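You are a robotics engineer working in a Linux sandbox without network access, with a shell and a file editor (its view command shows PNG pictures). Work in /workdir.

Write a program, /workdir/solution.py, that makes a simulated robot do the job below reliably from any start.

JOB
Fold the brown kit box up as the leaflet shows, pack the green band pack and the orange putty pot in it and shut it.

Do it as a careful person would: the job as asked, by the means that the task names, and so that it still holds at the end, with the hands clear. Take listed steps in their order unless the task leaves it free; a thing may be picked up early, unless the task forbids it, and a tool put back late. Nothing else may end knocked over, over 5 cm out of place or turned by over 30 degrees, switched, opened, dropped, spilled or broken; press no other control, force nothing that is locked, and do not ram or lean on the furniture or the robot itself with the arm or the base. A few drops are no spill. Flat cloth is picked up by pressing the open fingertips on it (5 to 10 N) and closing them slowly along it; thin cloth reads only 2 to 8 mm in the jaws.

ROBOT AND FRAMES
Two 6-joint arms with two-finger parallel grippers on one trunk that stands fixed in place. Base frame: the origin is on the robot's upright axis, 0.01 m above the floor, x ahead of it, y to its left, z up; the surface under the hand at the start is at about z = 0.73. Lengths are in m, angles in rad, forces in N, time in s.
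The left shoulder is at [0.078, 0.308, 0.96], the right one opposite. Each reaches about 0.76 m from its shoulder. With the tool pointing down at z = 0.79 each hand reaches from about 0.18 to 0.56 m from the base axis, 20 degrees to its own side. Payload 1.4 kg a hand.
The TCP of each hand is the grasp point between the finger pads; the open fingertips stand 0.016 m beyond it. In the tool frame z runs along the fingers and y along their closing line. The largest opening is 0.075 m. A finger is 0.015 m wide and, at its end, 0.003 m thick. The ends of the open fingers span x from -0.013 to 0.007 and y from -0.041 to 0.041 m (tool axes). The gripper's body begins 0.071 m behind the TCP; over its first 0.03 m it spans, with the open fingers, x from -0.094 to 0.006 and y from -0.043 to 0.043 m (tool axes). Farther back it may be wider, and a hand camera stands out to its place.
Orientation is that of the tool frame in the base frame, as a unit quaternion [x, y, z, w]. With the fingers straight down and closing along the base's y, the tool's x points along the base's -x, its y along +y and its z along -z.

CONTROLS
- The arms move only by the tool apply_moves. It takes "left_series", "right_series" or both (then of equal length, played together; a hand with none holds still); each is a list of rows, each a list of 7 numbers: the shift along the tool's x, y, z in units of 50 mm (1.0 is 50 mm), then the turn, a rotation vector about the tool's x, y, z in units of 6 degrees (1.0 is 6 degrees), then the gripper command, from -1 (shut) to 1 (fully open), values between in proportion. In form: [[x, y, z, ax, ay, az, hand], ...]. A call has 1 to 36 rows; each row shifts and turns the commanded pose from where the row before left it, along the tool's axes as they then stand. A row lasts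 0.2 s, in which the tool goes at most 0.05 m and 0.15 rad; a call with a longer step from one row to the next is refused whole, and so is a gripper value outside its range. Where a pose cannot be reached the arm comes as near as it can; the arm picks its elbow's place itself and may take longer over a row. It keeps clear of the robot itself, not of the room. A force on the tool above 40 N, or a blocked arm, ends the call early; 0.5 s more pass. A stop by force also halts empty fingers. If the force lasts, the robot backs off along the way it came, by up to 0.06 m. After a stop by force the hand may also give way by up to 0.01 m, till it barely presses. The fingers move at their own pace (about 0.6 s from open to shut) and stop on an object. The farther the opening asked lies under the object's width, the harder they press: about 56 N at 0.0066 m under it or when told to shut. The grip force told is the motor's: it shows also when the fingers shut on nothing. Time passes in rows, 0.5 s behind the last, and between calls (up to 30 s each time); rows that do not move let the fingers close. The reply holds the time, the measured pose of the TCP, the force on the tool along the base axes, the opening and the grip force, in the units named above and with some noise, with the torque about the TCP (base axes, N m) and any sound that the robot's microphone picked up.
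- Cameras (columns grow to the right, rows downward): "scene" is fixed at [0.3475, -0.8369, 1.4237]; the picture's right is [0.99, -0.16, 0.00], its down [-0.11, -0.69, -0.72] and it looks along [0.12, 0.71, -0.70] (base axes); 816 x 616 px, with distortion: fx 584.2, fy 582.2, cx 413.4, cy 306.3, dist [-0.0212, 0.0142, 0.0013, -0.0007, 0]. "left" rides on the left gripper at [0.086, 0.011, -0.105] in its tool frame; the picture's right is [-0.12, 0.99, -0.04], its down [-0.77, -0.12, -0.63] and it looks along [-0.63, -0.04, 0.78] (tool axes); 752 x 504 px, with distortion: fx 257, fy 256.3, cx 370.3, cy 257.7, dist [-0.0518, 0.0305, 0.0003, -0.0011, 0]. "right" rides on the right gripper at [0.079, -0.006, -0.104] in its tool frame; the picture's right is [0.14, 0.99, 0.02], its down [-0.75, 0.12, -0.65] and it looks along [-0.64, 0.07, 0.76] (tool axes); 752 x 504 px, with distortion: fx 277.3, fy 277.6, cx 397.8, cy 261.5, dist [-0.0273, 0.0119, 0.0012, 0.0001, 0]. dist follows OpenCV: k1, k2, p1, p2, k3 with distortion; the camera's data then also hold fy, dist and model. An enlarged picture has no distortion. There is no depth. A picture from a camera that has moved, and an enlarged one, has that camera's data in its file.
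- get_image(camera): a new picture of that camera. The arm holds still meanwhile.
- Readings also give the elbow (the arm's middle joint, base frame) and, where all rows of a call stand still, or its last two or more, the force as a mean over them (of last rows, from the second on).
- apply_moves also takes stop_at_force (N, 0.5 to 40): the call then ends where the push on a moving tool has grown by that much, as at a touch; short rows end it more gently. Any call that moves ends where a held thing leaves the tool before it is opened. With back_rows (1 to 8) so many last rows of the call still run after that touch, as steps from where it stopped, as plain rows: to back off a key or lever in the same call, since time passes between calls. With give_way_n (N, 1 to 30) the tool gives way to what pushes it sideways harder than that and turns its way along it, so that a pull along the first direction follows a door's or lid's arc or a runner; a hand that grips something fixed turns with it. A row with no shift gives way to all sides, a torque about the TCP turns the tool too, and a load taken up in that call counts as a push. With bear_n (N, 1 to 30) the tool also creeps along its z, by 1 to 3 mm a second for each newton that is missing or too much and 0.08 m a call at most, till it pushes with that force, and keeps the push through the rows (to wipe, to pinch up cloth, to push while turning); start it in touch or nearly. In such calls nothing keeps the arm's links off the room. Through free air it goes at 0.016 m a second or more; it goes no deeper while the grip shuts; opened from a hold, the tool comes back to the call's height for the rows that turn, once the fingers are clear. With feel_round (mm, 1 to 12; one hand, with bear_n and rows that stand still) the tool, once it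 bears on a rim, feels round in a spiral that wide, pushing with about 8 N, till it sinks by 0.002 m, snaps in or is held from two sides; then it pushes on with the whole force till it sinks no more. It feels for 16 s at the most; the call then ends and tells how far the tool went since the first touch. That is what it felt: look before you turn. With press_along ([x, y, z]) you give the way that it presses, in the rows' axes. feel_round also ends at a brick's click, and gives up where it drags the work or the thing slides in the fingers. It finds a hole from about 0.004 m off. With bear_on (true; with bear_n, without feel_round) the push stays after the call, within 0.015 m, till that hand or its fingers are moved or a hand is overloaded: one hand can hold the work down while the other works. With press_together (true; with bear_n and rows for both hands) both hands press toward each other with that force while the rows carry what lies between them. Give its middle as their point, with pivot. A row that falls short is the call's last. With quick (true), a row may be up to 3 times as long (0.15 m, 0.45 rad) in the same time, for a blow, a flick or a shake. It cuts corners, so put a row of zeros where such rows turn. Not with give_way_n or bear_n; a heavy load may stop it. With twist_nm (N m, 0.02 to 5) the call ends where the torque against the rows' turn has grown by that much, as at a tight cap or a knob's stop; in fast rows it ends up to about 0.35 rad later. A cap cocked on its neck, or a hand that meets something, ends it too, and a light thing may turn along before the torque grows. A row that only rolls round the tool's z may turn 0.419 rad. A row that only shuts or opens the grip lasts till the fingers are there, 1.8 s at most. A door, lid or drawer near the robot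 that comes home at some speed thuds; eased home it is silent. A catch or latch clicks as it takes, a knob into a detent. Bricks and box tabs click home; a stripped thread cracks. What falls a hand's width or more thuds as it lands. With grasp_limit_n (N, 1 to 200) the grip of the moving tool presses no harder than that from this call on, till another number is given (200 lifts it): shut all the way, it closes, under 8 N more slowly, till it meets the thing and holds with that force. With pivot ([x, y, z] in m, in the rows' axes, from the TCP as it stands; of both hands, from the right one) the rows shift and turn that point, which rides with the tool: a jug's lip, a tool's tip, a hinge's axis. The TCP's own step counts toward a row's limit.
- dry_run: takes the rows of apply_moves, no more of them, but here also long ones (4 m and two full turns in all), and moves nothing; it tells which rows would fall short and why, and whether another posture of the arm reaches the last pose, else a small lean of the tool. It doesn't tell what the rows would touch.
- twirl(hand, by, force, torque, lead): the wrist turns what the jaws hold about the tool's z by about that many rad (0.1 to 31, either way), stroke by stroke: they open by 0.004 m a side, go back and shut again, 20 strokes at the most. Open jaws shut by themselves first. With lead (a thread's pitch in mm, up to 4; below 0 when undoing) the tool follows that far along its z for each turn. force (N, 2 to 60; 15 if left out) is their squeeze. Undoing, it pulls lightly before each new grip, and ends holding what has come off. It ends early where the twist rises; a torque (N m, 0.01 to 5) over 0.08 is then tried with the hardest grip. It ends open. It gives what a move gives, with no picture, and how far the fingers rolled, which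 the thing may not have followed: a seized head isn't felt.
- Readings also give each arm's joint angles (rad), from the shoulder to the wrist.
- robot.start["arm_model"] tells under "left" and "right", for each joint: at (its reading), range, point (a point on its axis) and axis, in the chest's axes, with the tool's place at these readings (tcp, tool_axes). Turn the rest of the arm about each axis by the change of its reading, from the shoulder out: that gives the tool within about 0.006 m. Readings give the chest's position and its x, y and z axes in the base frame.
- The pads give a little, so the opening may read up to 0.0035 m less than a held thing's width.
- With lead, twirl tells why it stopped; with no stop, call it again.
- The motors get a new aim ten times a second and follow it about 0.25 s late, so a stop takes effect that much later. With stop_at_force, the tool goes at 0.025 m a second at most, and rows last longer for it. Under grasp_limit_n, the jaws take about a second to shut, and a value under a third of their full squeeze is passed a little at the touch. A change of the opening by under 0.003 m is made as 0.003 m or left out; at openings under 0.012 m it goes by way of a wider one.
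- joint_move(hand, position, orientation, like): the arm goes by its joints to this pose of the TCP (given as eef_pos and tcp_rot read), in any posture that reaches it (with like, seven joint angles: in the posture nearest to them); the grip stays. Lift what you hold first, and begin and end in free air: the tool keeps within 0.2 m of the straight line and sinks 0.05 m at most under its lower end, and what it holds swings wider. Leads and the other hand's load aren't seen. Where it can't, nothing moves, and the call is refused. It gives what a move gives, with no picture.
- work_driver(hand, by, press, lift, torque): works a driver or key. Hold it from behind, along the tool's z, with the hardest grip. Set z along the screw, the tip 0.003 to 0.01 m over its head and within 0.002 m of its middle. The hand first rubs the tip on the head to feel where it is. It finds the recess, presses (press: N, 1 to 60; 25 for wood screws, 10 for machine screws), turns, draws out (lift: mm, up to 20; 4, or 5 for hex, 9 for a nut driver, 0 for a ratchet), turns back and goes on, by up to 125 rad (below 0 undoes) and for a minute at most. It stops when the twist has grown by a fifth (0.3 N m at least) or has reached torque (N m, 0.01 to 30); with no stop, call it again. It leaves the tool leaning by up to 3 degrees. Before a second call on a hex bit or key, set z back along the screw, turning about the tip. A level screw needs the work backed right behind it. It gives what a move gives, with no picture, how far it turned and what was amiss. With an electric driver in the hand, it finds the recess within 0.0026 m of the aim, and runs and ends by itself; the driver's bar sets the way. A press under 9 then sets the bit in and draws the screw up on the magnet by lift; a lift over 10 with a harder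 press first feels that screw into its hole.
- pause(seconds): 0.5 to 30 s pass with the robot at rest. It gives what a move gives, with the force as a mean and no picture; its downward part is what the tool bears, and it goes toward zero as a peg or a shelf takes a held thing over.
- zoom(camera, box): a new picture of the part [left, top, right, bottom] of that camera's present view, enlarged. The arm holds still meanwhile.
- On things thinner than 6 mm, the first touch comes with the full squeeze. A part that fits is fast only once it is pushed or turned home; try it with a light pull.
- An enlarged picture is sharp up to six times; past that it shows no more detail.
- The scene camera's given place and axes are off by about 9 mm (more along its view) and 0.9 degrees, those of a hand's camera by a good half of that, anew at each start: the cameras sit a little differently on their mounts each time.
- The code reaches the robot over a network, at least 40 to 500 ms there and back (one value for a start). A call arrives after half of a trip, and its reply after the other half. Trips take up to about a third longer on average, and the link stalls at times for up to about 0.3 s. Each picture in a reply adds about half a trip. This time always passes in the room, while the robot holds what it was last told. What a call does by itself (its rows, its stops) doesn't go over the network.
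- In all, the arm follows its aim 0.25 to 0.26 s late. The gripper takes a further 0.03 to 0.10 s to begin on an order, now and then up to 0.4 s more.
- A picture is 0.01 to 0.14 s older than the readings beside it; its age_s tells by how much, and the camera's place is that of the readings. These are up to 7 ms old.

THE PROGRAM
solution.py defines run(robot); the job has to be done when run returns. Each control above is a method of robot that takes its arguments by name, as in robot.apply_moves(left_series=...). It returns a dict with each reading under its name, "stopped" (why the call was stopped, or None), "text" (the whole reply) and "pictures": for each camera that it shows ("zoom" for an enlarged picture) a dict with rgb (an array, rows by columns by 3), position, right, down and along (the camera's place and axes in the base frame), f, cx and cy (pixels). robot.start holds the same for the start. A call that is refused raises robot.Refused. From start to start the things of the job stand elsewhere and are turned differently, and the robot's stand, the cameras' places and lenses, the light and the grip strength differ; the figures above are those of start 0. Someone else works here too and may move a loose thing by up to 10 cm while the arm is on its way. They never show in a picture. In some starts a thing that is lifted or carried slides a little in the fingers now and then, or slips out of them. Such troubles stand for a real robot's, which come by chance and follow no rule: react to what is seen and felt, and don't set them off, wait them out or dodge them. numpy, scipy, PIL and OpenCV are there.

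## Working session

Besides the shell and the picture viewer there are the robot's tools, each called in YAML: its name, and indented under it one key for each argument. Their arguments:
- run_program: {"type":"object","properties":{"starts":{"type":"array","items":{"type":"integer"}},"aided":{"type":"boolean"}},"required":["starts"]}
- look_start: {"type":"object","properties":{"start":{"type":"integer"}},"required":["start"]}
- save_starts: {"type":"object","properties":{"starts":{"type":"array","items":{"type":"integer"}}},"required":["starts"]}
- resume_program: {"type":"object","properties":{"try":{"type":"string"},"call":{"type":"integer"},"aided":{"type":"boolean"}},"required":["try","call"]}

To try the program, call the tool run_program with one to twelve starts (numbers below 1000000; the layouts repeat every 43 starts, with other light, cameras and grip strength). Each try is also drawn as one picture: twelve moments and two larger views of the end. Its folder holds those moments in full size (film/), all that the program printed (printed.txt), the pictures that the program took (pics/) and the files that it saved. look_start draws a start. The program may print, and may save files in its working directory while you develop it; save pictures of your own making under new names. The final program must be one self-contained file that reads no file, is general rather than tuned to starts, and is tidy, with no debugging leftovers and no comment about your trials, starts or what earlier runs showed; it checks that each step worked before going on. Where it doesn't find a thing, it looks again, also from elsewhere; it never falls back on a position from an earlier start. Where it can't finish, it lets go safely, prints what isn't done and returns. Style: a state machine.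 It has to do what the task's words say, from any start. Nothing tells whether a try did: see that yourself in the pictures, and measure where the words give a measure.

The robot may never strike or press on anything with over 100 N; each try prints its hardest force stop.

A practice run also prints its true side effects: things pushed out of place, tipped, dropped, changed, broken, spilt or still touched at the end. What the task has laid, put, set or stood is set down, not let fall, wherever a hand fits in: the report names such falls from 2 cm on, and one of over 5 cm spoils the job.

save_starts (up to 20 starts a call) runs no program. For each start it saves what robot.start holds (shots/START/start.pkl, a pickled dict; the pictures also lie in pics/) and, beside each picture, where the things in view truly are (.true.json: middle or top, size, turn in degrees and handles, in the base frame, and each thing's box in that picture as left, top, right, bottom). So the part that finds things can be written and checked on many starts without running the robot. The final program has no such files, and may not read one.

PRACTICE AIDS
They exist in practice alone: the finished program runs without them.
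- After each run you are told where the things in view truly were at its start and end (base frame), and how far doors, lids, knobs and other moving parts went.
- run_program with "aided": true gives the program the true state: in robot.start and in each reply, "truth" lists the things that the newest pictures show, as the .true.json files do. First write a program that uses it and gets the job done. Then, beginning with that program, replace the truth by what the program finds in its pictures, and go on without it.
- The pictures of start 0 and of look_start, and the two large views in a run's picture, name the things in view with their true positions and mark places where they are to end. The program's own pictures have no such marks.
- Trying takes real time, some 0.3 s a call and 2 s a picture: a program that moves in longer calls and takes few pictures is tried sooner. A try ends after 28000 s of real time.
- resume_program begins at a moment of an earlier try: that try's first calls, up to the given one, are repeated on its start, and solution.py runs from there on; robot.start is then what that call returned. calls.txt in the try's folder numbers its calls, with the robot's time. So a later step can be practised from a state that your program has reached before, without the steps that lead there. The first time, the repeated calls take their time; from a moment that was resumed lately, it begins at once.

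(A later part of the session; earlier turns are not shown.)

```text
truly, at the start (base frame, m): brown kit box middle [0.433, -0.054, 0.745], turned -155.0 degrees; green band pack middle [0.614, 0.173, 0.763], turned 96.0 degrees; brown kit box inside top [0.434, -0.055, 0.747], turned -155.0 degrees; orange putty pot middle [0.596, 0.072, 0.766], turned -12.0 degrees; brown kit box right lid wing middle [0.426, -0.294, 0.745], turned to 0.0 degrees (shut 90.0, open 0.0); brown kit box inner wall middle [0.363, 0.098, 0.745], turned to 0.0 degrees (shut 90.0, open 0.0); brown kit box wall top middle [0.375, 0.072, 0.745], turned to 0.0 degrees (shut 90.0, open 0.0); brown kit box right back ear middle [0.371, -0.201, 0.745], turned to 0.0 degrees (shut 90.0, open 0.0); brown kit box front wall middle [0.388, 0.045, 0.745], turned to -0.0 degrees (shut 90.0, open 0.0); suction unit middle [0.344, 0.324, 0.802], turned -175.0 degrees; brown kit box lid middle [0.522, -0.245, 0.745], turned to 0.0 degrees (shut 90.0, open 0.0); brown kit box right front ear middle [0.281, -0.006, 0.745], turned to -0.0 degrees (shut 90.0, open 0.0); blue shorts middle [0.452, -0.475, 0.776], its own corners (two of the hem, then the upper outer ends) [[0.401, -0.47, 0.745], [0.417, -0.589, 0.745], [0.526, -0.593, 0.748], [0.54, -0.442, 0.747]], the middle of its top edge [0.477, -0.552, 0.745], 19% lying open; brown kit box lid flap middle [0.563, -0.335, 0.745], turned to 0.0 degrees (shut 90.0, open 0.0); brown kit box back wall middle [0.479, -0.152, 0.745], turned to -0.0 degrees (shut 90.0, open 0.0); brown kit box left front ear middle [0.495, 0.093, 0.745], turned to -0.0 degrees (shut 90.0, open 0.0)
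truly, at the end (base frame, m): brown kit box middle [0.434, -0.052, 0.745], turned -155.0 degrees; green band pack middle [0.614, 0.173, 0.763], turned 96.0 degrees; brown kit box inside top [0.435, -0.054, 0.747], turned -155.0 degrees; orange putty pot middle [0.596, 0.072, 0.766], turned -12.0 degrees; suction unit middle [0.344, 0.324, 0.802], turned -175.0 degrees; blue shorts middle [0.452, -0.475, 0.776], its own corners (two of the hem, then the upper outer ends) [[0.401, -0.47, 0.745], [0.417, -0.589, 0.745], [0.526, -0.593, 0.748], [0.54, -0.442, 0.747]], the middle of its top edge [0.477, -0.552, 0.745], 19% lying open; electrotherapy board middle [0.467, 0.424, 0.749], turned -175.0 degrees; brown kit box right lid wing middle [0.426, -0.292, 0.745], turned to 0.0 degrees (shut 90.0, open 0.0); brown kit box right back ear middle [0.388, -0.191, 0.771], turned to -14.4 degrees (shut 90.0, open 0.0); muscle stimulator middle [0.603, 0.345, 0.802], turned -175.0 degrees; brown kit box lid flap middle [0.564, -0.333, 0.745], turned to 0.0 degrees (shut 90.0, open 0.0); brown kit box lid middle [0.522, -0.244, 0.745], turned to 0.0 degrees (shut 90.0, open 0.0)
truly, parts that move: brown kit box right lid wing turns from 90 (shut) to 0 (open) degrees: 0 at the start, 0 to 0 on the way, 0 at the end; brown kit box inner wall turns from 90 (shut) to 0 (open) degrees: 0 at the start, 0 to 0 on the way, -0 at the end; brown kit box wall top turns from 90 (shut) to 0 (open) degrees: 0 at the start, 0 to 0 on the way, -0 at the end; brown kit box right back ear turns from 90 (shut) to 0 (open) degrees: 0 at the start, -31 to 0 on the way, -14.4 at the end; brown kit box front wall turns from 90 (shut) to 0 (open) degrees: -0 at the start, -0 to -0 on the way, 0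 at the end; brown kit box lid turns from 90 (shut) to 0 (open) degrees: 0 at the start, 0 to 0 on the way, 0 at the end; brown kit box right front ear turns from 90 (shut) to 0 (open) degrees: -0 at the start, -31 to -0 on the way, -14.5 at the end; brown kit box lid flap turns from 90 (shut) to 0 (open) degrees: 0 at the start, 0 to 0 on the way, 0 at the end
Not done: drawing the blank from under a cloth, and all that follows it (the hands have no room for the next step).

start 52: the program ran to its end; ended at 681 s after 154 calls; force stops 0; side effects: none; picture: runs/090_start52/film.png
truly, at the start (base frame, m): brown kit box middle [0.403, -0.193, 0.745], turned -178.0 degrees; green band pack middle [0.657, 0.011, 0.762], turned -90.0 degrees; brown kit box inside top [0.403, -0.195, 0.746], turned -178.0 degrees; orange putty pot middle [0.635, -0.112, 0.765], turned -140.0 degrees; blue plug middle [0.31, 0.4, 0.76], turned 86.0 degrees; red plug middle [0.308, 0.369, 0.76], turned -92.0 degrees; black plug middle [0.307, 0.338, 0.76], turned 86.0 degrees; yellow plug middle [0.305, 0.307, 0.76], turned 86.0 degrees; brown kit box back wall middle [0.406, -0.302, 0.745], turned to 0.0 degrees (shut 90.0, open 0.0); brown kit box right back ear middle [0.288, -0.304, 0.745], turned to -0.0 degrees (shut 90.0, open 0.0); brown kit box lid middle [0.408, -0.404, 0.746], turned to 0.5 degrees (shut 90.0, open 0.0); green plug middle [0.303, 0.276, 0.76], turned 86.0 degrees; brown kit box right lid wing middle [0.301, -0.411, 0.746], turned to -0.0 degrees (shut 90.0, open 0.0); brown kit box right side middle [0.284, -0.197, 0.745], turned to 0.0 degrees (shut 90.0, open 0.0); brown kit box left back ear middle [0.523, -0.298, 0.745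], turned to -0.0 degrees (shut 90.0, open 0.0); brown kit box left lid wing middle [0.516, -0.405, 0.746], turned to -0.0 degrees (shut 90.0, open 0.0)
truly, at the end (base frame, m): brown kit box middle [0.401, -0.193, 0.745], turned -179.0 degrees; green band pack middle [0.657, 0.011, 0.762], turned -90.0 degrees; brown kit box inside top [0.401, -0.195, 0.747], turned -179.0 degrees; orange putty pot middle [0.635, -0.112, 0.765], turned -140.0 degrees; brown kit box right lid wing middle [0.299, -0.411, 0.746], turned to -0.0 degrees (shut 90.0, open 0.0); brown kit box lid flap middle [0.409, -0.503, 0.747], turned to 0.1 degrees (shut 90.0, open 0.0); blue shorts middle [0.395, -0.623, 0.776], its own corners (two of the hem, then the upper outer ends) [[0.344, -0.612, 0.745], [0.344, -0.731, 0.745], [0.451, -0.75, 0.748], [0.486, -0.603, 0.747]], the middle of its top edge [0.409, -0.703, 0.745], 19% lying open; brown kit box lid middle [0.406, -0.405, 0.746], turned to 0.5 degrees (shut 90.0, open 0.0); brown kit box right back ear middle [0.286, -0.304, 0.745], turned to 0.0 degrees (shut 90.0, open 0.0); brown kit box back wall middle [0.404, -0.302, 0.745], turned to 0.0 degrees (shut 90.0, open 0.0); brown kit box left lid wing middle [0.514, -0.406, 0.746], turned to -0.0 degrees (shut 90.0, open 0.0); blue lead middle [0.538, 0.387, 0.756]; brown kit box left back ear middle [0.502, -0.298, 0.771], turned to -9.7 degrees (shut 90.0, open 0.0); brown kit box right side middle [0.283, -0.196, 0.745], turned to 0.0 degrees (shut 90.0, open 0.0); red lead middle [0.537, 0.356, 0.756]; suction unit middle [0.397, 0.183, 0.802], turned 177.0 degrees
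truly, parts that move: brown kit box back wall turns from 90 (shut) to 0 (open) degrees: 0 at the start, 0 to 0.1 on the way, 0 at the end; brown kit box right back ear turns from 90 (shut) to 0 (open) degrees: -0 at the start, -0 to -0 on the way, 0 at the end; brown kit box lid turns from 90 (shut) to 0 (open) degrees: 0.5 at the start, 0.4 to 0.5 on the way, 0.5 at the end; brown kit box right lid wing turns from 90 (shut) to 0 (open) degrees: -0 at the start, -0 to -0 on the way, -0 at the end; brown kit box right side turns from 90 (shut) to 0 (open) degrees: 0 at the start, 0 to 0 on the way, 0 at the end; brown kit box left back ear turns from 90 (shut) to 0 (open) degrees: -0 at the start, -23.5 to -0 on the way, -9.7 at the end; brown kit box left lid wing turns from 90 (shut) to 0 (open) degrees: -0 at the start, -0 to -0 on the way, -0 at the end; brown kit box lid flap turns from 90 (shut) to 0 (open) degrees: 0.1 at the start, 0.1 to 0.1 on the way, 0.1 at the end
Not done: drawing the blank from under a cloth, and all that follows it (the hands have no room for the next step).

start 54: the program ran to its end; ended at 1962 s after 952 calls; force stops 0; side effects: none; picture: runs/090_start54/film.png
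truly, at the start (base frame, m): brown kit box middle [0.347, -0.08, 0.736], turned 164.0 degrees; green band pack middle [0.606, 0.036, 0.753], turned 111.0 degrees; brown kit box inside top [0.346, -0.082, 0.737], turned 164.0 degrees; orange putty pot middle [0.574, -0.08, 0.756], turned -146.0 degrees; suction unit middle [0.38, 0.219, 0.793], turned 174.0 degrees; brown kit box inner wall middle [0.393, 0.081, 0.736], turned to -0.0 degrees (shut 90.0, open 0.0); brown kit box right front ear middle [0.263, 0.056, 0.736], turned to -0.0 degrees (shut 90.0, open 0.0); brown kit box wall top middle [0.385, 0.053, 0.736], turned to -0.0 degrees (shut 90.0, open 0.0); brown kit box front wall middle [0.377, 0.024, 0.736], turned to -0.0 degrees (shut 90.0, open 0.0); brown kit box back wall middle [0.317, -0.184, 0.736], turned to -0.0 degrees (shut 90.0, open 0.0); brown kit box right side middle [0.233, -0.048, 0.736], turned to -0.0 degrees (shut 90.0, open 0.0); brown kit box right back ear middle [0.204, -0.151, 0.736], turned to 0.0 degrees (shut 90.0, open 0.0); brown kit box left front ear middle [0.49, -0.009, 0.736], turned to -0.0 degrees (shut 90.0, open 0.0); green plug middle [0.291, 0.317, 0.751], turned 84.0 degrees; brown kit box lid middle [0.289, -0.283, 0.736], turned to 0.0 degrees (shut 90.0, open 0.0); brown kit box left back ear middle [0.431, -0.216, 0.736], turned to 0.0 degrees (shut 90.0, open 0.0)
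truly, at the end (base frame, m): brown kit box middle [0.389, -0.064, 0.736], turned -177.0 degrees; brown kit box inside top [0.389, -0.066, 0.737], turned -177.0 degrees; blue plug middle [0.304, 0.44, 0.751], turned 83.0 degrees; blue shorts middle [0.339, -0.586, 0.767], its own corners (two of the hem, then the upper outer ends) [[0.289, -0.572, 0.735], [0.283, -0.691, 0.736], [0.39, -0.716, 0.739], [0.431, -0.57, 0.737]], the middle of its top edge [0.349, -0.666, 0.736], 19% lying open; suction unit middle [0.38, 0.219, 0.793], turned 174.0 degrees; blue lead middle [0.531, 0.417, 0.747]; red lead middle [0.528, 0.385, 0.747]; electrotherapy board middle [0.518, 0.295, 0.739], turned 174.0 degrees; brown kit box right back ear middle [0.331, -0.145, 0.762], turned to 90.5 degrees (shut 90.0, open 0.0); brown kit box back wall middle [0.393, -0.147, 0.762], turned to 88.5 degrees (shut 90.0, open 0.0)
truly, parts that move: brown kit box inner wall turns from 90 (shut) to 0 (open) degrees: -0 at the start, -0 to 121.8 on the way, 102.7 at the end; brown kit box right front ear turns from 90 (shut) to 0 (open) degrees: -0 at the start, -39.9 to 135.5 on the way, 89.6 at the end; brown kit box wall top turns from 90 (shut) to 0 (open) degrees: -0 at the start, -0 to 81.3 on the way, 76.3 at the end; brown kit box front wall turns from 90 (shut) to 0 (open) degrees: -0 at the start, -0 to 91.5 on the way, 89.6 at the end; brown kit box back wall turns from 90 (shut) to 0 (open) degrees: -0 at the start, -1 to 90.6 on the way, 88.5 at the end; brown kit box right side turns from 90 (shut) to 0 (open) degrees: -0 at the start, -0 to 149.6 on the way, 90.1 at the end; brown kit box right back ear turns from 90 (shut) to 0 (open) degrees: 0 at the start, -39.8 to 162.9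 on the way, 90.5 at the end; brown kit box left front ear turns from 90 (shut) to 0 (open) degrees: -0 at the start, -21.1 to 128.2 on the way, 89.6 at the end

start 56: the program ran to its end; ended at 1562 s after 751 calls; force stops 0; side effects: none; picture: runs/090_start56/film.png
truly, at the start (base frame, m): brown kit box middle [0.397, -0.136, 0.747], turned 145.0 degrees; green band pack middle [0.637, 0.04, 0.765], turned -50.0 degrees; brown kit box inside top [0.396, -0.137, 0.749], turned 145.0 degrees; orange putty pot middle [0.635, -0.067, 0.768], turned -7.0 degrees; blue plug middle [0.256, 0.432, 0.763], turned 90.0 degrees; red plug middle [0.256, 0.401, 0.763], turned -88.0 degrees; black plug middle [0.257, 0.37, 0.763], turned 90.0 degrees; yellow plug middle [0.257, 0.339, 0.763], turned 90.0 degrees; green plug middle [0.258, 0.308, 0.763], turned 91.0 degrees; suction unit middle [0.358, 0.222, 0.804], turned -179.0 degrees; brown kit box back wall middle [0.335, -0.225, 0.747], turned to -0.0 degrees (shut 90.0, open 0.0); brown kit box lid middle [0.277, -0.31, 0.747], turned to -0.0 degrees (shut 90.0, open 0.0); blue lead middle [0.484, 0.436, 0.759]; red lead middle [0.485, 0.405, 0.759]; black lead middle [0.486, 0.373, 0.759]; yellow lead middle [0.486, 0.343, 0.759]
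truly, at the end (base frame, m): brown kit box middle [0.391, -0.062, 0.747], turned -178.0 degrees; brown kit box inside top [0.391, -0.063, 0.749], turned -178.0 degrees; yellow plug middle [0.257, 0.339, 0.763], turned 90.0 degrees; blue shorts middle [0.415, -0.582, 0.779], its own corners (two of the hem, then the upper outer ends) [[0.364, -0.574, 0.747], [0.372, -0.694, 0.747], [0.481, -0.705, 0.751], [0.504, -0.555, 0.749]], the middle of its top edge [0.434, -0.66, 0.747], 19% lying open; blue lead middle [0.484, 0.436, 0.759]; suction unit middle [0.358, 0.222, 0.804], turned -179.0 degrees; red lead middle [0.485, 0.405, 0.759]; electrotherapy board middle [0.486, 0.314, 0.751], turned -179.0 degrees; brown kit box right back ear middle [0.332, -0.143, 0.774], turned to 89.5 degrees (shut 90.0, open 0.0); brown kit box back wall middle [0.394, -0.144, 0.774], turned to 87.8 degrees (shut 90.0, open 0.0)
truly, parts that move: brown kit box back wall turns from 90 (shut) to 0 (open) degrees: -0 at the start, -3.8 to 90.6 on the way, 87.8 at the end; brown kit box lid turns from 90 (shut) to 0 (open) degrees: -0 at the start, -0 to 94.7 on the way, 94.7 at the end; brown kit box right back ear turns from 90 (shut) to 0 (open) degrees: 0 at the start, -27.1 to 159.3 on the way, 89.5 at the end; brown kit box right lid wing turns from 90 (shut) to 0 (open) degrees: 0 at the start, 0 to 164.5 on the way, 95.5 at the end; brown kit box left back ear turns from 90 (shut) to 0 (open) degrees: 0 at the start, -22.3 to 163.2 on the way, 89.7 at the end; brown kit box left lid wing turns from 90 (shut) to 0 (open) degrees: 0 at the start, 0 to 166.5 on the way, 98.5 at the end; brown kit box lid flap turns from 90 (shut) to 0 (open) degrees: 0 at the start, 0 to 124.4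 on the way, 85.1 at the end; brown kit box left side turns from 90 (shut) to 0 (open) degrees: -0 at the start, -0 to 144.2 on the way, 89.7 at the end

start 57: the program ran to its end; ended at 1799 s after 779 calls; force stops 0; side effects: none; picture: runs/090_start57/film.png
truly, at the start (base frame, m): brown kit box middle [0.313, -0.179, 0.736], turned -178.0 degrees; green band pack middle [0.55, -0.056, 0.753], turned -134.0 degrees; brown kit box inside top [0.313, -0.181, 0.737], turned -178.0 degrees; orange putty pot middle [0.532, -0.176, 0.756], turned -48.0 degrees; brown kit box back wall middle [0.317, -0.288, 0.736], turned to -0.0 degrees (shut 90.0, open 0.0); suction unit middle [0.329, 0.135, 0.793], turned 178.0 degrees; brown kit box lid middle [0.32, -0.391, 0.736], turned to 0.0 degrees (shut 90.0, open 0.0); brown kit box right back ear middle [0.199, -0.291, 0.736], turned to 0.0 degrees (shut 90.0, open 0.0); brown kit box left back ear middle [0.435, -0.283, 0.736], turned to 0.0 degrees (shut 90.0, open 0.0); brown kit box inner wall middle [0.308, -0.012, 0.736], turned to -0.0 degrees (shut 90.0, open 0.0); brown kit box right lid wing middle [0.213, -0.397, 0.736], turned to 0.0 degrees (shut 90.0, open 0.0); brown kit box left lid wing middle [0.428, -0.391, 0.736], turned to 0.0 degrees (shut 90.0, open 0.0); brown kit box wall top middle [0.309, -0.041, 0.736], turned to -0.0 degrees (shut 90.0, open 0.0); brown kit box front wall middle [0.31, -0.071, 0.736], turned to -0.0 degrees (shut 90.0, open 0.0); brown kit box lid flap middle [0.323, -0.489, 0.736], turned to 0.0 degrees (shut 90.0, open 0.0); brown kit box right side middle [0.195, -0.183, 0.736], turned to 0.0 degrees (shut 90.0, open 0.0)
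truly, at the end (base frame, m): brown kit box middle [0.375, -0.132, 0.736], turned -175.0 degrees; blue plug middle [0.238, 0.351, 0.751], turned 87.0 degrees; red plug middle [0.237, 0.32, 0.751], turned -91.0 degrees; blue shorts middle [0.342, -0.67, 0.767], its own corners (two of the hem, then the upper outer ends) [[0.292, -0.66, 0.736], [0.294, -0.779, 0.736], [0.401, -0.796, 0.739], [0.433, -0.648, 0.737]], the middle of its top edge [0.357, -0.75, 0.736], 19% lying open; brown kit box right back ear middle [0.32, -0.214, 0.762], turned to 93.4 degrees (shut 90.0, open 0.0); brown kit box back wall middle [0.383, -0.214, 0.762], turned to 87.8 degrees (shut 90.0, open 0.0); brown kit box right lid wing middle [0.291, -0.142, 0.774], turned to 96.0 degrees (shut 90.0, open 0.0); suction unit middle [0.329, 0.135, 0.793], turned 178.0 degrees; brown kit box right side middle [0.284, -0.141, 0.762], turned to 89.9 degrees (shut 90.0, open 0.0); brown kit box lid middle [0.376, -0.139, 0.794], turned to 88.1 degrees (shut 90.0, open 0.0); electrotherapy board middle [0.462, 0.22, 0.739], turned 178.0 degrees
truly, parts that move: brown kit box back wall turns from 90 (shut) to 0 (open) degrees: -0 at the start, -1.7 to 90.7 on the way, 87.8 at the end; brown kit box lid turns from 90 (shut) to 0 (open) degrees: 0 at the start, 0 to 88.1 on the way, 88.1 at the end; brown kit box right back ear turns from 90 (shut) to 0 (open) degrees: 0 at the start, -27.9 to 159.1 on the way, 93.4 at the end; brown kit box left back ear turns from 90 (shut) to 0 (open) degrees: 0 at the start, -10.9 to 159.7 on the way, 93 at the end; brown kit box inner wall turns from 90 (shut) to 0 (open) degrees: -0 at the start, -0 to 119.9 on the way, 102.8 at the end; brown kit box right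 lid wing turns from 90 (shut) to 0 (open) degrees: 0 at the start, 0 to 164 on the way, 96 at the end; brown kit box left lid wing turns from 90 (shut) to 0 (open) degrees: 0 at the start, 0 to 164.4 on the way, 97.5 at the end; brown kit box wall top turns from 90 (shut) to 0 (open) degrees: -0 at the start, -0.2 to 80.8 on the way, 76.2 at the end

start 59: the program ran to its end; ended at 2099 s after 1010 calls; force stops 2, the hardest at 41 N; side effects: none; picture: runs/090_start59/film.png
truly, at the start (base frame, m): brown kit box middle [0.294, -0.101, 0.738], turned 175.0 degrees; green band pack middle [0.536, 0.025, 0.755], turned -74.0 degrees; brown kit box inside top [0.294, -0.102, 0.739], turned 175.0 degrees; orange putty pot middle [0.528, -0.076, 0.758], turned -15.0 degrees; red plug middle [0.211, 0.414, 0.753], turned -95.0 degrees; blue plug middle [0.214, 0.445, 0.753], turned 83.0 degrees; black plug middle [0.208, 0.383, 0.753], turned 83.0 degrees; brown kit box lid middle [0.274, -0.311, 0.738], turned to 0.0 degrees (shut 90.0, open 0.0); yellow plug middle [0.205, 0.352, 0.753], turned 83.0 degrees; brown kit box left lid wing middle [0.381, -0.324, 0.738], turned to 0.0 degrees (shut 90.0, open 0.0); green plug middle [0.202, 0.321, 0.753], turned 84.0 degrees; brown kit box back wall middle [0.284, -0.208, 0.738], turned to -0.0 degrees (shut 90.0, open 0.0); brown kit box lid flap middle [0.265, -0.409, 0.738], turned to 0.0 degrees (shut 90.0, open 0.0); suction unit middle [0.291, 0.224, 0.795], turned 174.0 degrees; brown kit box left back ear middle [0.401, -0.219, 0.738], turned to 0.0 degrees (shut 90.0, open 0.0); brown kit box right lid wing middle [0.167, -0.304, 0.738], turned to 0.0 degrees (shut 90.0, open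 0.0)
truly, at the end (base frame, m): brown kit box middle [0.378, -0.071, 0.738], turned -175.0 degrees; blue plug middle [0.214, 0.445, 0.753], turned 83.0 degrees; red plug middle [0.211, 0.414, 0.753], turned -95.0 degrees; black plug middle [0.208, 0.383, 0.753], turned 83.0 degrees; blue shorts middle [0.256, -0.581, 0.769], its own corners (two of the hem, then the upper outer ends) [[0.206, -0.568, 0.738], [0.201, -0.687, 0.738], [0.307, -0.711, 0.741], [0.347, -0.564, 0.739]], the middle of its top edge [0.266, -0.661, 0.738], 19% lying open; blue lead middle [0.441, 0.423, 0.749]; red lead middle [0.439, 0.391, 0.749]; suction unit middle [0.291, 0.224, 0.795], turned 174.0 degrees; black lead middle [0.436, 0.36, 0.749]; electrotherapy board middle [0.43, 0.301, 0.741], turned 174.0 degrees; brown kit box right back ear middle [0.324, -0.155, 0.764], turned to 89.5 degrees (shut 90.0, open 0.0); brown kit box back wall middle [0.386, -0.154, 0.764], turned to 87.8 degrees (shut 90.0, open 0.0)
truly, parts that move: brown kit box lid turns from 90 (shut) to 0 (open) degrees: 0 at the start, -0.1 to 94.7 on the way, 94.7 at the end; brown kit box left lid wing turns from 90 (shut) to 0 (open) degrees: 0 at the start, 0 to 155.6 on the way, 92 at the end; brown kit box back wall turns from 90 (shut) to 0 (open) degrees: -0 at the start, -1.1 to 90.5 on the way, 87.8 at the end; brown kit box lid flap turns from 90 (shut) to 0 (open) degrees: 0 at the start, 0 to 122 on the way, 85.1 at the end; brown kit box left back ear turns from 90 (shut) to 0 (open) degrees: 0 at the start, -75.1 to 156.5 on the way, 89.7 at the end; brown kit box right lid wing turns from 90 (shut) to 0 (open) degrees: 0 at the start, 0 to 156.4 on the way, 90.8 at the end; brown kit box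 front wall turns from 90 (shut) to 0 (open) degrees: -0 at the start, -0 to 93.4 on the way, 89.6 at the end; brown kit box right side turns from 90 (shut) to 0 (open) degrees: 0 at the start, 0 to 145.2 on the way, 90 at the end
```

```bash
cd /workdir && ./S 090 && wc -l src/*.py && cat mk && cat exp/job.py
```

```text
8 sides@21 ears@186 front@346 [#442 finger has slipped off inner wall] wings@522 back@737 [#755 box does not look as expected] pack@829 shut@872 check@915 None@925 
10 sides@20 ears@193 [#289 right hand's way is barred] front@369 wings@504 back@769 pack@837 [#867 hands have no room for next step] [#898 green band pack is no longer where it wa] [#957 right hand's way is barred] [#969 hands have no room for next step] [#981 hands have no room for next step] [#991 hands have no room for next step] [#998 box does not look as expected] [#1008 hands have no room for next step] [#1015 box does not look as expected] Not done: packing the band pack and the putty pot, and all that follows it (the box does not look as expected).
15 sides@19 ears@141 front@245 wings@370 back@540 pack@604 shut@698 check@745 None@755 
18 sides@20 ears@138 front@259 wings@388 back@561 pack@624 shut@665 check@704 None@712 
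43 sides@22 uncover@68 sides@90 ears@159 front@295 wings@410 back@611 pack@669 shut@716 check@757 None@767 
46 sides@19 ears@162 front@312 wings@435 back@631 pack@690 [#742 fingertips met nothing] shut@783 check@821 None@829 
48 sides@19 uncover@81 [#81 hands have no room for next step] [#90 hands have no room for next step] [#96 hands have no room for next step] [#102 hands have no room for next step] [#108 hands have no room for next step] [#114 hands have no room for next step] [#120 hands have no room for next step] [#126 hands have no room for next step] [#132 hands have no room for next step] Not done: drawing the blank from under a cloth, and all that follows it (the hands have no room for the next step).
52 sides@20 uncover@85 [#85 hands have no room for next step] [#97 hands have no room for next step] [#105 hands have no room for next step] [#113 hands have no room for next step] [#121 hands have no room for next step] [#129 hands have no room for next step] [#137 hands have no room for next step] [#145 hands have no room for next step] [#153 hands have no room for next step] Not done: drawing the blank from under a cloth, and all that follows it (the hands have no room for the next step).
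54 sides@21 ears@211 front@319 wings@439 back@752 pack@810 shut@899 check@943 None@951 
56 sides@20 ears@139 front@259 wings@395 back@593 pack@656 shut@699 check@740 None@750 
57 sides@22 ears@176 front@347 wings@469 back@608 pack@672 shut@709 check@750 [#759 a move was cut short] None@778 
59 sides@21 [#86 a move was cut short] [#144 a move was cut short] ears@311 front@481 wings@615 back@862 pack@918 shut@962 check@1001 None@1009 
   218 src/a_geom.py
    76 src/b_box.py
   250 src/c_belief.py
   228 src/d_fit.py
   220 src/e_room.py
   223 src/f_rig.py
   376 src/g_strokes.py
   555 src/h_skills.py
   241 src/i_table.py
   309 src/j_pack.py
   353 src/k_job.py
  3049 total
#!/bin/bash
cd /workdir; cat src/[a-z]_*.py exp/harness.py $1 > solution.py; echo "CK='$2'" >> solution.py; python3 -m py_compile solution.py
VERB=0
```

```bash
cd /workdir && cat src/k_job.py
```

```text
# ----------------------------------------------------------------------------
# The job, as a state machine
# ----------------------------------------------------------------------------

SIDES = ("near", "far")
EARS = ("far back ear", "near back ear", "far front ear", "near front ear")
HINGE = [(0,), (180,)]
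RAISING = [(0, 0, 0), (5, 20, 15), (10, 42, 20), (30, 43, 20), (65, 44, 20), (90, 50, 22)]
LIFTED, SHUT_ANGLE = 9, 175

# Where the box should stand for a step (x, distance from the instruments, yaw), a spot beside
# the card that must be free for a fingertip, and how to vary the stand; lengths in mm.
NEARBY = np.array([(0, 0, 0), (0, 0, -10), (0, 0, 10), (25, 0, 0), (-25, 0, 0), (0, 35, 0), (0, -35, 0),
                   (-25, 0, -18), (25, 0, 18)])
AFAR = np.array([(0, 0, 0), (0, 100, 0), (-25, -60, 0), (0, 170, 0), (0, 100, 25), (0, 170, -25), (0, 230, 0)])
Place = collections.namedtuple("Place", "x distance yaw spot variations", defaults=[(0, 0), NEARBY])
WALL_PLACE = Place(395, 245, -6, (0, 200))
LID_PLACE = Place(385, 175, 3, (0, -315))
PACK_PLACE = Place(385, 175, 3, variations=AFAR)
SHUT_PLACE = Place(385, 232, 3)

# The angle at which a crease should rest, below which it is folded again, and below which it
# is of no use; the furthest that it can be folded; where the box is held; and where it stands.
Crease = collections.namedtuple("Crease", "rest good least furthest hold place")
CREASES = {
    "near": Crease(91, 79, 66, 153, ON_FLOOR, Place(405, 250, 8, (-153, 0))),
    "far": Crease(91, 79, 66, 153, ON_FLOOR, Place(385, 250, 5, (153, -30))),
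    "far back ear": Crease(92, 87, 78, 160, ANYWHERE, WALL_PLACE),
    "near back ear": Crease(92, 87, 78, 160, ANYWHERE, WALL_PLACE),
    "far front ear": Crease(78, 68, 58, 155, ANYWHERE, WALL_PLACE),
    "near front ear": Crease(78, 68, 58, 155, ANYWHERE, WALL_PLACE),
    "far wing": Crease(97, 91, 84, 172, ON_LID, Place(370, 115, 0, (142, -230))),
    "near wing": Crease(97, 91, 84, 172, ON_LID, Place(395, 115, 6, (-142, -230))),
    "flap": Crease(66, 56, 45, 150, ON_LID, Place(390, 115, 4, (0, -343))),
}


class Defeat(Exception):
    """The job cannot be finished."""


class Job(Packer):
    """Each state makes one step, or finds its part done, and gives the next state."""

    def __init__(self, robot):
        super().__init__(robot)
        self.tries, self.covered = collections.Counter(), []

    @property
    def walls(self):
        """The sides by which the box can be gripped."""
        return [side for side in SIDES if self.belief.angles[side] > 60]

    def run(self):
        state, upset = self.survey, False
        try:
            while state:
                try:
                    if upset:
                        self.recover()
                    upset = False
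                    state = state()
                    checkpoint(self, state)
                except (Trouble, self.robot.Refused) as trouble:
                    log('TROUBLE', trouble)
                    upset = True
                    self.count(state.__name__, 8, trouble)
        except Defeat as defeat:
            print("Not done: %s, and all that follows it (%s)." % (state.__doc__.lower().rstrip("."), defeat))
        self.withdraw()

    def count(self, what, most, complaint):
        """Counts a try at something, and gives the number of earlier ones."""
        self.tries[what] += 1
        if self.tries[what] > most:
            raise Defeat(complaint)
        return self.tries[what] - 1

    def let_go(self):
        """Frees and lifts the working hand and then the holding one; a carried item is kept."""
        holding, self.hold = self.hold and self.hold.hand, None
        for hand in sorted(HANDS, key=lambda name: name == holding):
            gap = SHUT if self.carrying(hand) else min(self.gap(hand) + 0.015, OPEN)
            rise = self.table + 0.11 - apply(self.pose(hand), TIP)[2]
            if rise > 0:
                with contextlib.suppress(Trouble):
                    self.move(hand, [self.pose(hand), gap, gap, shifted(self.pose(hand), rise * Z)], 0.015)
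        if self.taken and not self.carrying(self.taken.hand):
            self.taken.item.fallen, self.taken = True, None

    def withdraw(self):
        self.let_go()
        with contextlib.suppress(Trouble, self.robot.Refused):
            if self.taken:
                self.carry(self.taken.pose(0.05))
                self.set_down(self.taken.pose(0), self.taken.gap, 0.05)
            for hand in HANDS:
                self.park(hand)

    def recover(self):
        """After a step has gone wrong: gets clear and sees anew where the box is and how it is folded."""
        self.let_go()
        self.rehearsed = []
        if self.map and not self.taken:
            for hand in HANDS:
                with contextlib.suppress(Trouble):
                    self.park(hand)
            self.belief.loosen_box(8 * MM, 3)
            if self.tries["fold", COVER]:
                self.inspect_lid()
            else:
                self.inspect(self.expected)

    def inspect(self, folds):
        """Looks at the box with each hand's camera in turn."""
        frames = panel_frames(self.belief.angles)
        target = np.mean([0 * Z] + [apply(frames[name], PANELS[name].hinge) for name in folds], 0) * [1, 1, 0]
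        self.lift_off()
        turn = CHANCE.uniform(-25, 25)
        views = [self.peer(hand, apply(self.belief.box, target), turn) for hand in HANDS]
        self.take_in(views, folds, True)
        for item in self.loose:
            self.sight(item, views)

    def inspect_lid(self):
        """Sees how far the lid is shut, with the hands clear of wherever it may stand."""
        swing = [apply(self.belief.box @ panel_frame(name, {**self.belief.angles, "back": back, "lid": lid}), PANELS[name].outline)
                 for name in COVER for back, lid in ((40, 20), (50, 40), (65, 55), (88, 65), (90, 90))]
        for hand in HANDS:
            self.park(hand)
        views, turn = [self.picture("scene")], CHANCE.uniform(-25, 25)
        self.obstacles["lid"] = np.vstack(swing)
        try:
            for hand in HANDS:
                with contextlib.suppress(NoRoom):
                    views.append(self.peer(hand, self.belief.box[:3, 3], turn))
        finally:
            del self.obstacles["lid"]
        self.take_in(views, ANY_COVER)

    def crowding(self, stand, spot):
        """By how much, at this stand, the card lacks free table, and a spot beside it."""
        belief = self.belief
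        rim = np.vstack([a + (np.roll(a, 1, 0) - a) * share for a in outlines(belief.angles) for share in (0, 0.33, 0.67)])
        rim, pose = rim[rim[:, 2] < 0.025], belief.box_at(stand)
        spot = apply(pose, [(*spot, 0)] * np.array(MM))
        return np.maximum([6 * MM - self.map.clearance(apply(pose, rim)).min(),
                           -self.map.clearance(apply(blend(belief.box, pose, 0.5), rim)).min() / 2,
                           0.1 - self.map.support(pose[:3, 3]),
                           18 * MM - self.map.clearance(spot).min(), 14 * MM - self.map.support(spot).min()], 0)

    def stands(self, place):
        """Free stands for the box near a place; first the present one, if it is nearly as good."""
        def misfit(stand, wish):
            distance = self.map.before_fence(stand * (1, 1, 0))
            return np.r_[((stand[0] / MM, distance / MM, stand[2]) - wish) / (20, 20, 7),
                         self.crowding(stand, place.spot) / (5 * MM)]

        for number, wish in enumerate(place[:3] + place.variations):
            ideal = np.array([wish[0] * MM, self.map.before_fence(wish[0] * MM * X) - wish[1] * MM, wish[2]])
            best = min((least_squares(misfit, ideal + offset, x_scale=(0.02, 0.02, 7), diff_step=0.01, args=(wish,))
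                        for offset in block((-0.02, 0.02), (-0.02, 0.02), (-8, 8))), key=lambda result: result.cost)
            if number == 0 and (misfit(self.belief.stand, wish) ** 2).sum() / 2 < best.cost + 1.5:
                yield self.belief.stand
            yield best.x

    def perform(self, place, step):
        """Makes a step, after sliding the box to where the hands have room for it."""
        belief, rehearsals = self.belief, []
        for stand in self.stands(place) if self.walls else [belief.stand]:
            rehearsals.append(Rehearsal(self, stand, step))
            log('stand', (stand * [1000, 1000, 1]).round(), round(rehearsals[-1].room * 1000, 1), round(self.crowding(stand, place.spot).max() * 1000))
            if rehearsals[-1].room > (4 * rehearsals[-1].elsewhere - 0.7 * len(rehearsals)) * MM:
                break
        best = max(rehearsals, key=lambda rehearsal: rehearsal.room - 2.5 * MM * rehearsal.elsewhere)
        if best.room < TIGHT:
            raise NoRoom("the hands have no room for the next step")
        if best.elsewhere:
            self.shift(self.walls, best.stand)
        self.rehearsed = best.plans if (np.abs(belief.stand - best.stand) < (8 * MM, 8 * MM, 2.5)).all() else []
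        return step(self)

    def wanting(self, names):
        """Those of these creases that have to be folded further."""
        return [name for name in names if self.belief.angles[name]
                < (CREASES[name].good if self.tries["fold", name] < 2 else CREASES[name].least)]

    def next_stroke(self, name):
        """Lifts a flat panel off the table, or folds it so far that it springs back to its rest."""
        crease = CREASES[name]
        peak = min(ELASTIC + crease.rest / self.keep, crease.furthest)
        if name in EARS:
            return lambda hands: hands.tuck(name, crease.hold, peak)
        if self.belief.angles[name] > LIFTED:
            return lambda hands: hands.push((name,), HINGE, crease.hold, peak, 7.5 if name in SIDES else 6)
        force = (9 if name in SIDES else 8) + self.tries["lift", name]
        return lambda hands: hands.prise((name,), HINGE, crease.hold, force)

    def crease(self, name):
        """Makes the next stroke on a crease, and learns how much of a fold the card keeps."""
        crease, belief = CREASES[name], self.belief
        reached = self.perform(crease.place, self.next_stroke(name))
        if belief.doubt(name) > 4 and (reached or belief.angles[name] <= LIFTED):
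            self.inspect({name: ANY_ANGLE})
        if reached is None:
            self.count(("lift", name), 5, "the %s panel does not lift" % name)
            return
        self.count(("fold", name), 5, "the %s panel does not stay folded" % name)
        if belief.angles[name] > 0.6 * crease.rest and reached > 90:
            self.keep = np.clip(belief.angles[name] / (reached - ELASTIC), 0.4, 0.8)

    def survey(self):
        """Finding the box."""
        belief = self.belief
        if locate_box(belief, [self.overview(), *map(self.picture, HANDS)], np.arange(0, 360, 4), {}) < 0.6:
            for hand in HANDS:
                self.travel(hand, forward(hand, PARKED[hand] * CHANCE.uniform(0.3, 1, 6)), OPEN)
            raise Trouble("no flat box is to be seen")
        sides = apply(belief.box, np.vstack(outlines({})))[:, 1]
        self.obstacles = {"left": block((0, 1), (sides.max(), 1), (0, self.table + 0.125)),
                          "right": block((0.2, 1), (-1, sides.min()), (0, self.table + 0.07))}
        views = self.calibrate("right") + self.calibrate("left")
        self.park("left")
        views.append(self.overview())
        fit_box(belief, views[-1:])
        self.map = TableMap(belief, views)
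        self.obstacles = dict(self.map.pieces)
        for item in self.items:
            self.sight(item, views)
        self.covered = cloth_on_flap(belief, views)
        log('covered', len(self.covered))
        return self.sides

    def uncover(self):
        """Drawing the blank from under a cloth."""
        belief = self.belief
        distance = min(0.06, self.map.before_fence(belief.box[:3, 3]) - 0.205)

        def ease(stand):
            room = Rehearsal(self, belief.stand, lambda hands: hands.draw_out(self.walls, self.covered, stand)).room
            log('draw', stand * 1000, room * 1000, self.crowding(stand, (0, 0)) * 1000)
            return min(room, ENOUGH) - self.crowding(stand, (0, 0)).sum() / 2

        stands = [belief.stand + distance * heading(belief.yaw + bearing) for bearing in (90, 75, 105, 120)]
        self.draw_out(self.walls, self.covered, max(stands, key=ease))
        self.tries["draw"] += 1
        self.covered = cloth_on_flap(belief, [self.peer("right", apply(belief.box, PANELS["flap"].hinge))])
        log('covered', len(self.covered))
        return self.sides

    def sides(self):
        """Folding the sides up."""
        def ease(side):
            room = Rehearsal(self, self.belief.stand, self.next_stroke(side)).room
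            return min(room, ENOUGH) - self.crowding(self.belief.stand, CREASES[side].place.spot).sum() / 2

        if self.walls and len(self.covered) >= (8, 20, np.inf)[self.tries["draw"]]:
            return self.uncover
        order = sorted(SIDES, key=self.belief.angles.get, reverse=True)
        if self.belief.angles[order[0]] <= LIFTED:
            order.sort(key=ease, reverse=True)
        return self.fold_all(order, self.sides, self.ears)

    def fold_all(self, names, this, following):
        wanting = self.wanting(names)
        if wanting:
            self.crease(wanting[0])
        return this if wanting else following

    def ears(self):
        """Turning the ears in."""
        if not self.wanting(EARS):
            self.inspect({})
        return self.fold_all(EARS, self.ears, self.front)

    def front(self):
        """Rolling the front wall over till its tabs click."""
        if self.clicked:
            self.note_tabs()
            return self.wings
        behind, angles = ((-65, 65), (-65, 0)), self.belief.angles
        rolled = sum(angles[name] for name in FRONT)
        if rolled > 245:
            self.count(("press", FRONT), 3, "the tabs do not click")
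            self.perform(WALL_PLACE, Hands.press_home)
        elif rolled > 120:
            self.count(("unroll", FRONT), 5, "the front wall does not open again")
            self.perform(WALL_PLACE, lambda hands: hands.unroll(behind))
        elif apply(panel_frame("inner", angles), PANELS["inner"].spot(PANELS["inner"].length))[2] < 9 * MM:
            force = 8 + self.count(("lift", FRONT), 6, "the front wall does not lift") / 2
            self.perform(WALL_PLACE, lambda hands: hands.prise(FRONT, RAISING, behind, force, 70))
        elif rolled < (35 if self.tries["fold", FRONT] > 1 else 56):
            self.count(("fold", FRONT), 6, "the front wall does not stay up")
            self.perform(WALL_PLACE, lambda hands: hands.push(FRONT, RAISING, behind, 140, 6))
        else:
            self.count(("roll", FRONT), 4, "the tabs do not click")
            self.perform(WALL_PLACE, lambda hands: hands.roll(((-65, 65), (-200, 0))))
        return self.front

    def wings(self):
        """Creasing the lid's wings and flap."""
        return self.fold_all(["far wing", "near wing", "flap"], self.wings, self.back)

    def back(self):
        """Raising the back wall and the lid."""
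        if self.belief.angles["back"] > 22:
            return self.pack
        if self.belief.angles["lid"] + self.belief.angles["back"] < 10:
            earlier = self.count(("lift", LID), 5, "the lid does not lift")
            spots = (-45, 45), (20, 50)
            self.perform(LID_PLACE, lambda hands: hands.prise(LID, HINGE, spots, 7 + earlier / 2, 40 + 2 * earlier))
        else:
            self.count(("fold", LID), 4, "the back wall does not stay up")
            self.perform(LID_PLACE, Hands.raise_back)
        return self.back

    def pack(self):
        """Packing the band pack and the putty pot."""
        if self.taken:
            self.put()
        for item in self.loose:
            item.fallen &= self.tries["pack"] < 6
            self.seek(item)
        if not self.loose:
            return self.shut
        self.count("take", 12, "the %s cannot be taken" % self.loose[0].name)
        steps = [functools.partial(Packer.fetch, item=item) for item in self.loose]
        if steps[1:]:
            steps.sort(key=lambda step: Rehearsal(self, self.belief.stand, step).strain)
        self.perform(PACK_PLACE, steps[0])
        return self.pack

    def shut(self):
        """Shutting the lid."""
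        self.locked = tuple(ROLLED) + EARS
        if self.belief.angles["back"] + self.belief.angles["lid"] < 51 and self.tries["fold", LID] < 3:
            self.tries["fold", LID] += 1
            self.perform(LID_PLACE, Hands.raise_back)
            return self.shut
        self.count(("fold", COVER), 6, "the lid does not stay shut")
        self.perform(SHUT_PLACE, Hands.shut_lid)
        return self.check

    def check(self):
        """Seeing that the lid stays shut."""
        self.inspect_lid()
        return None if self.belief.angles["back"] + self.belief.angles["lid"] > SHUT_ANGLE else self.shut


def run(robot):
    Job(robot).run()
```

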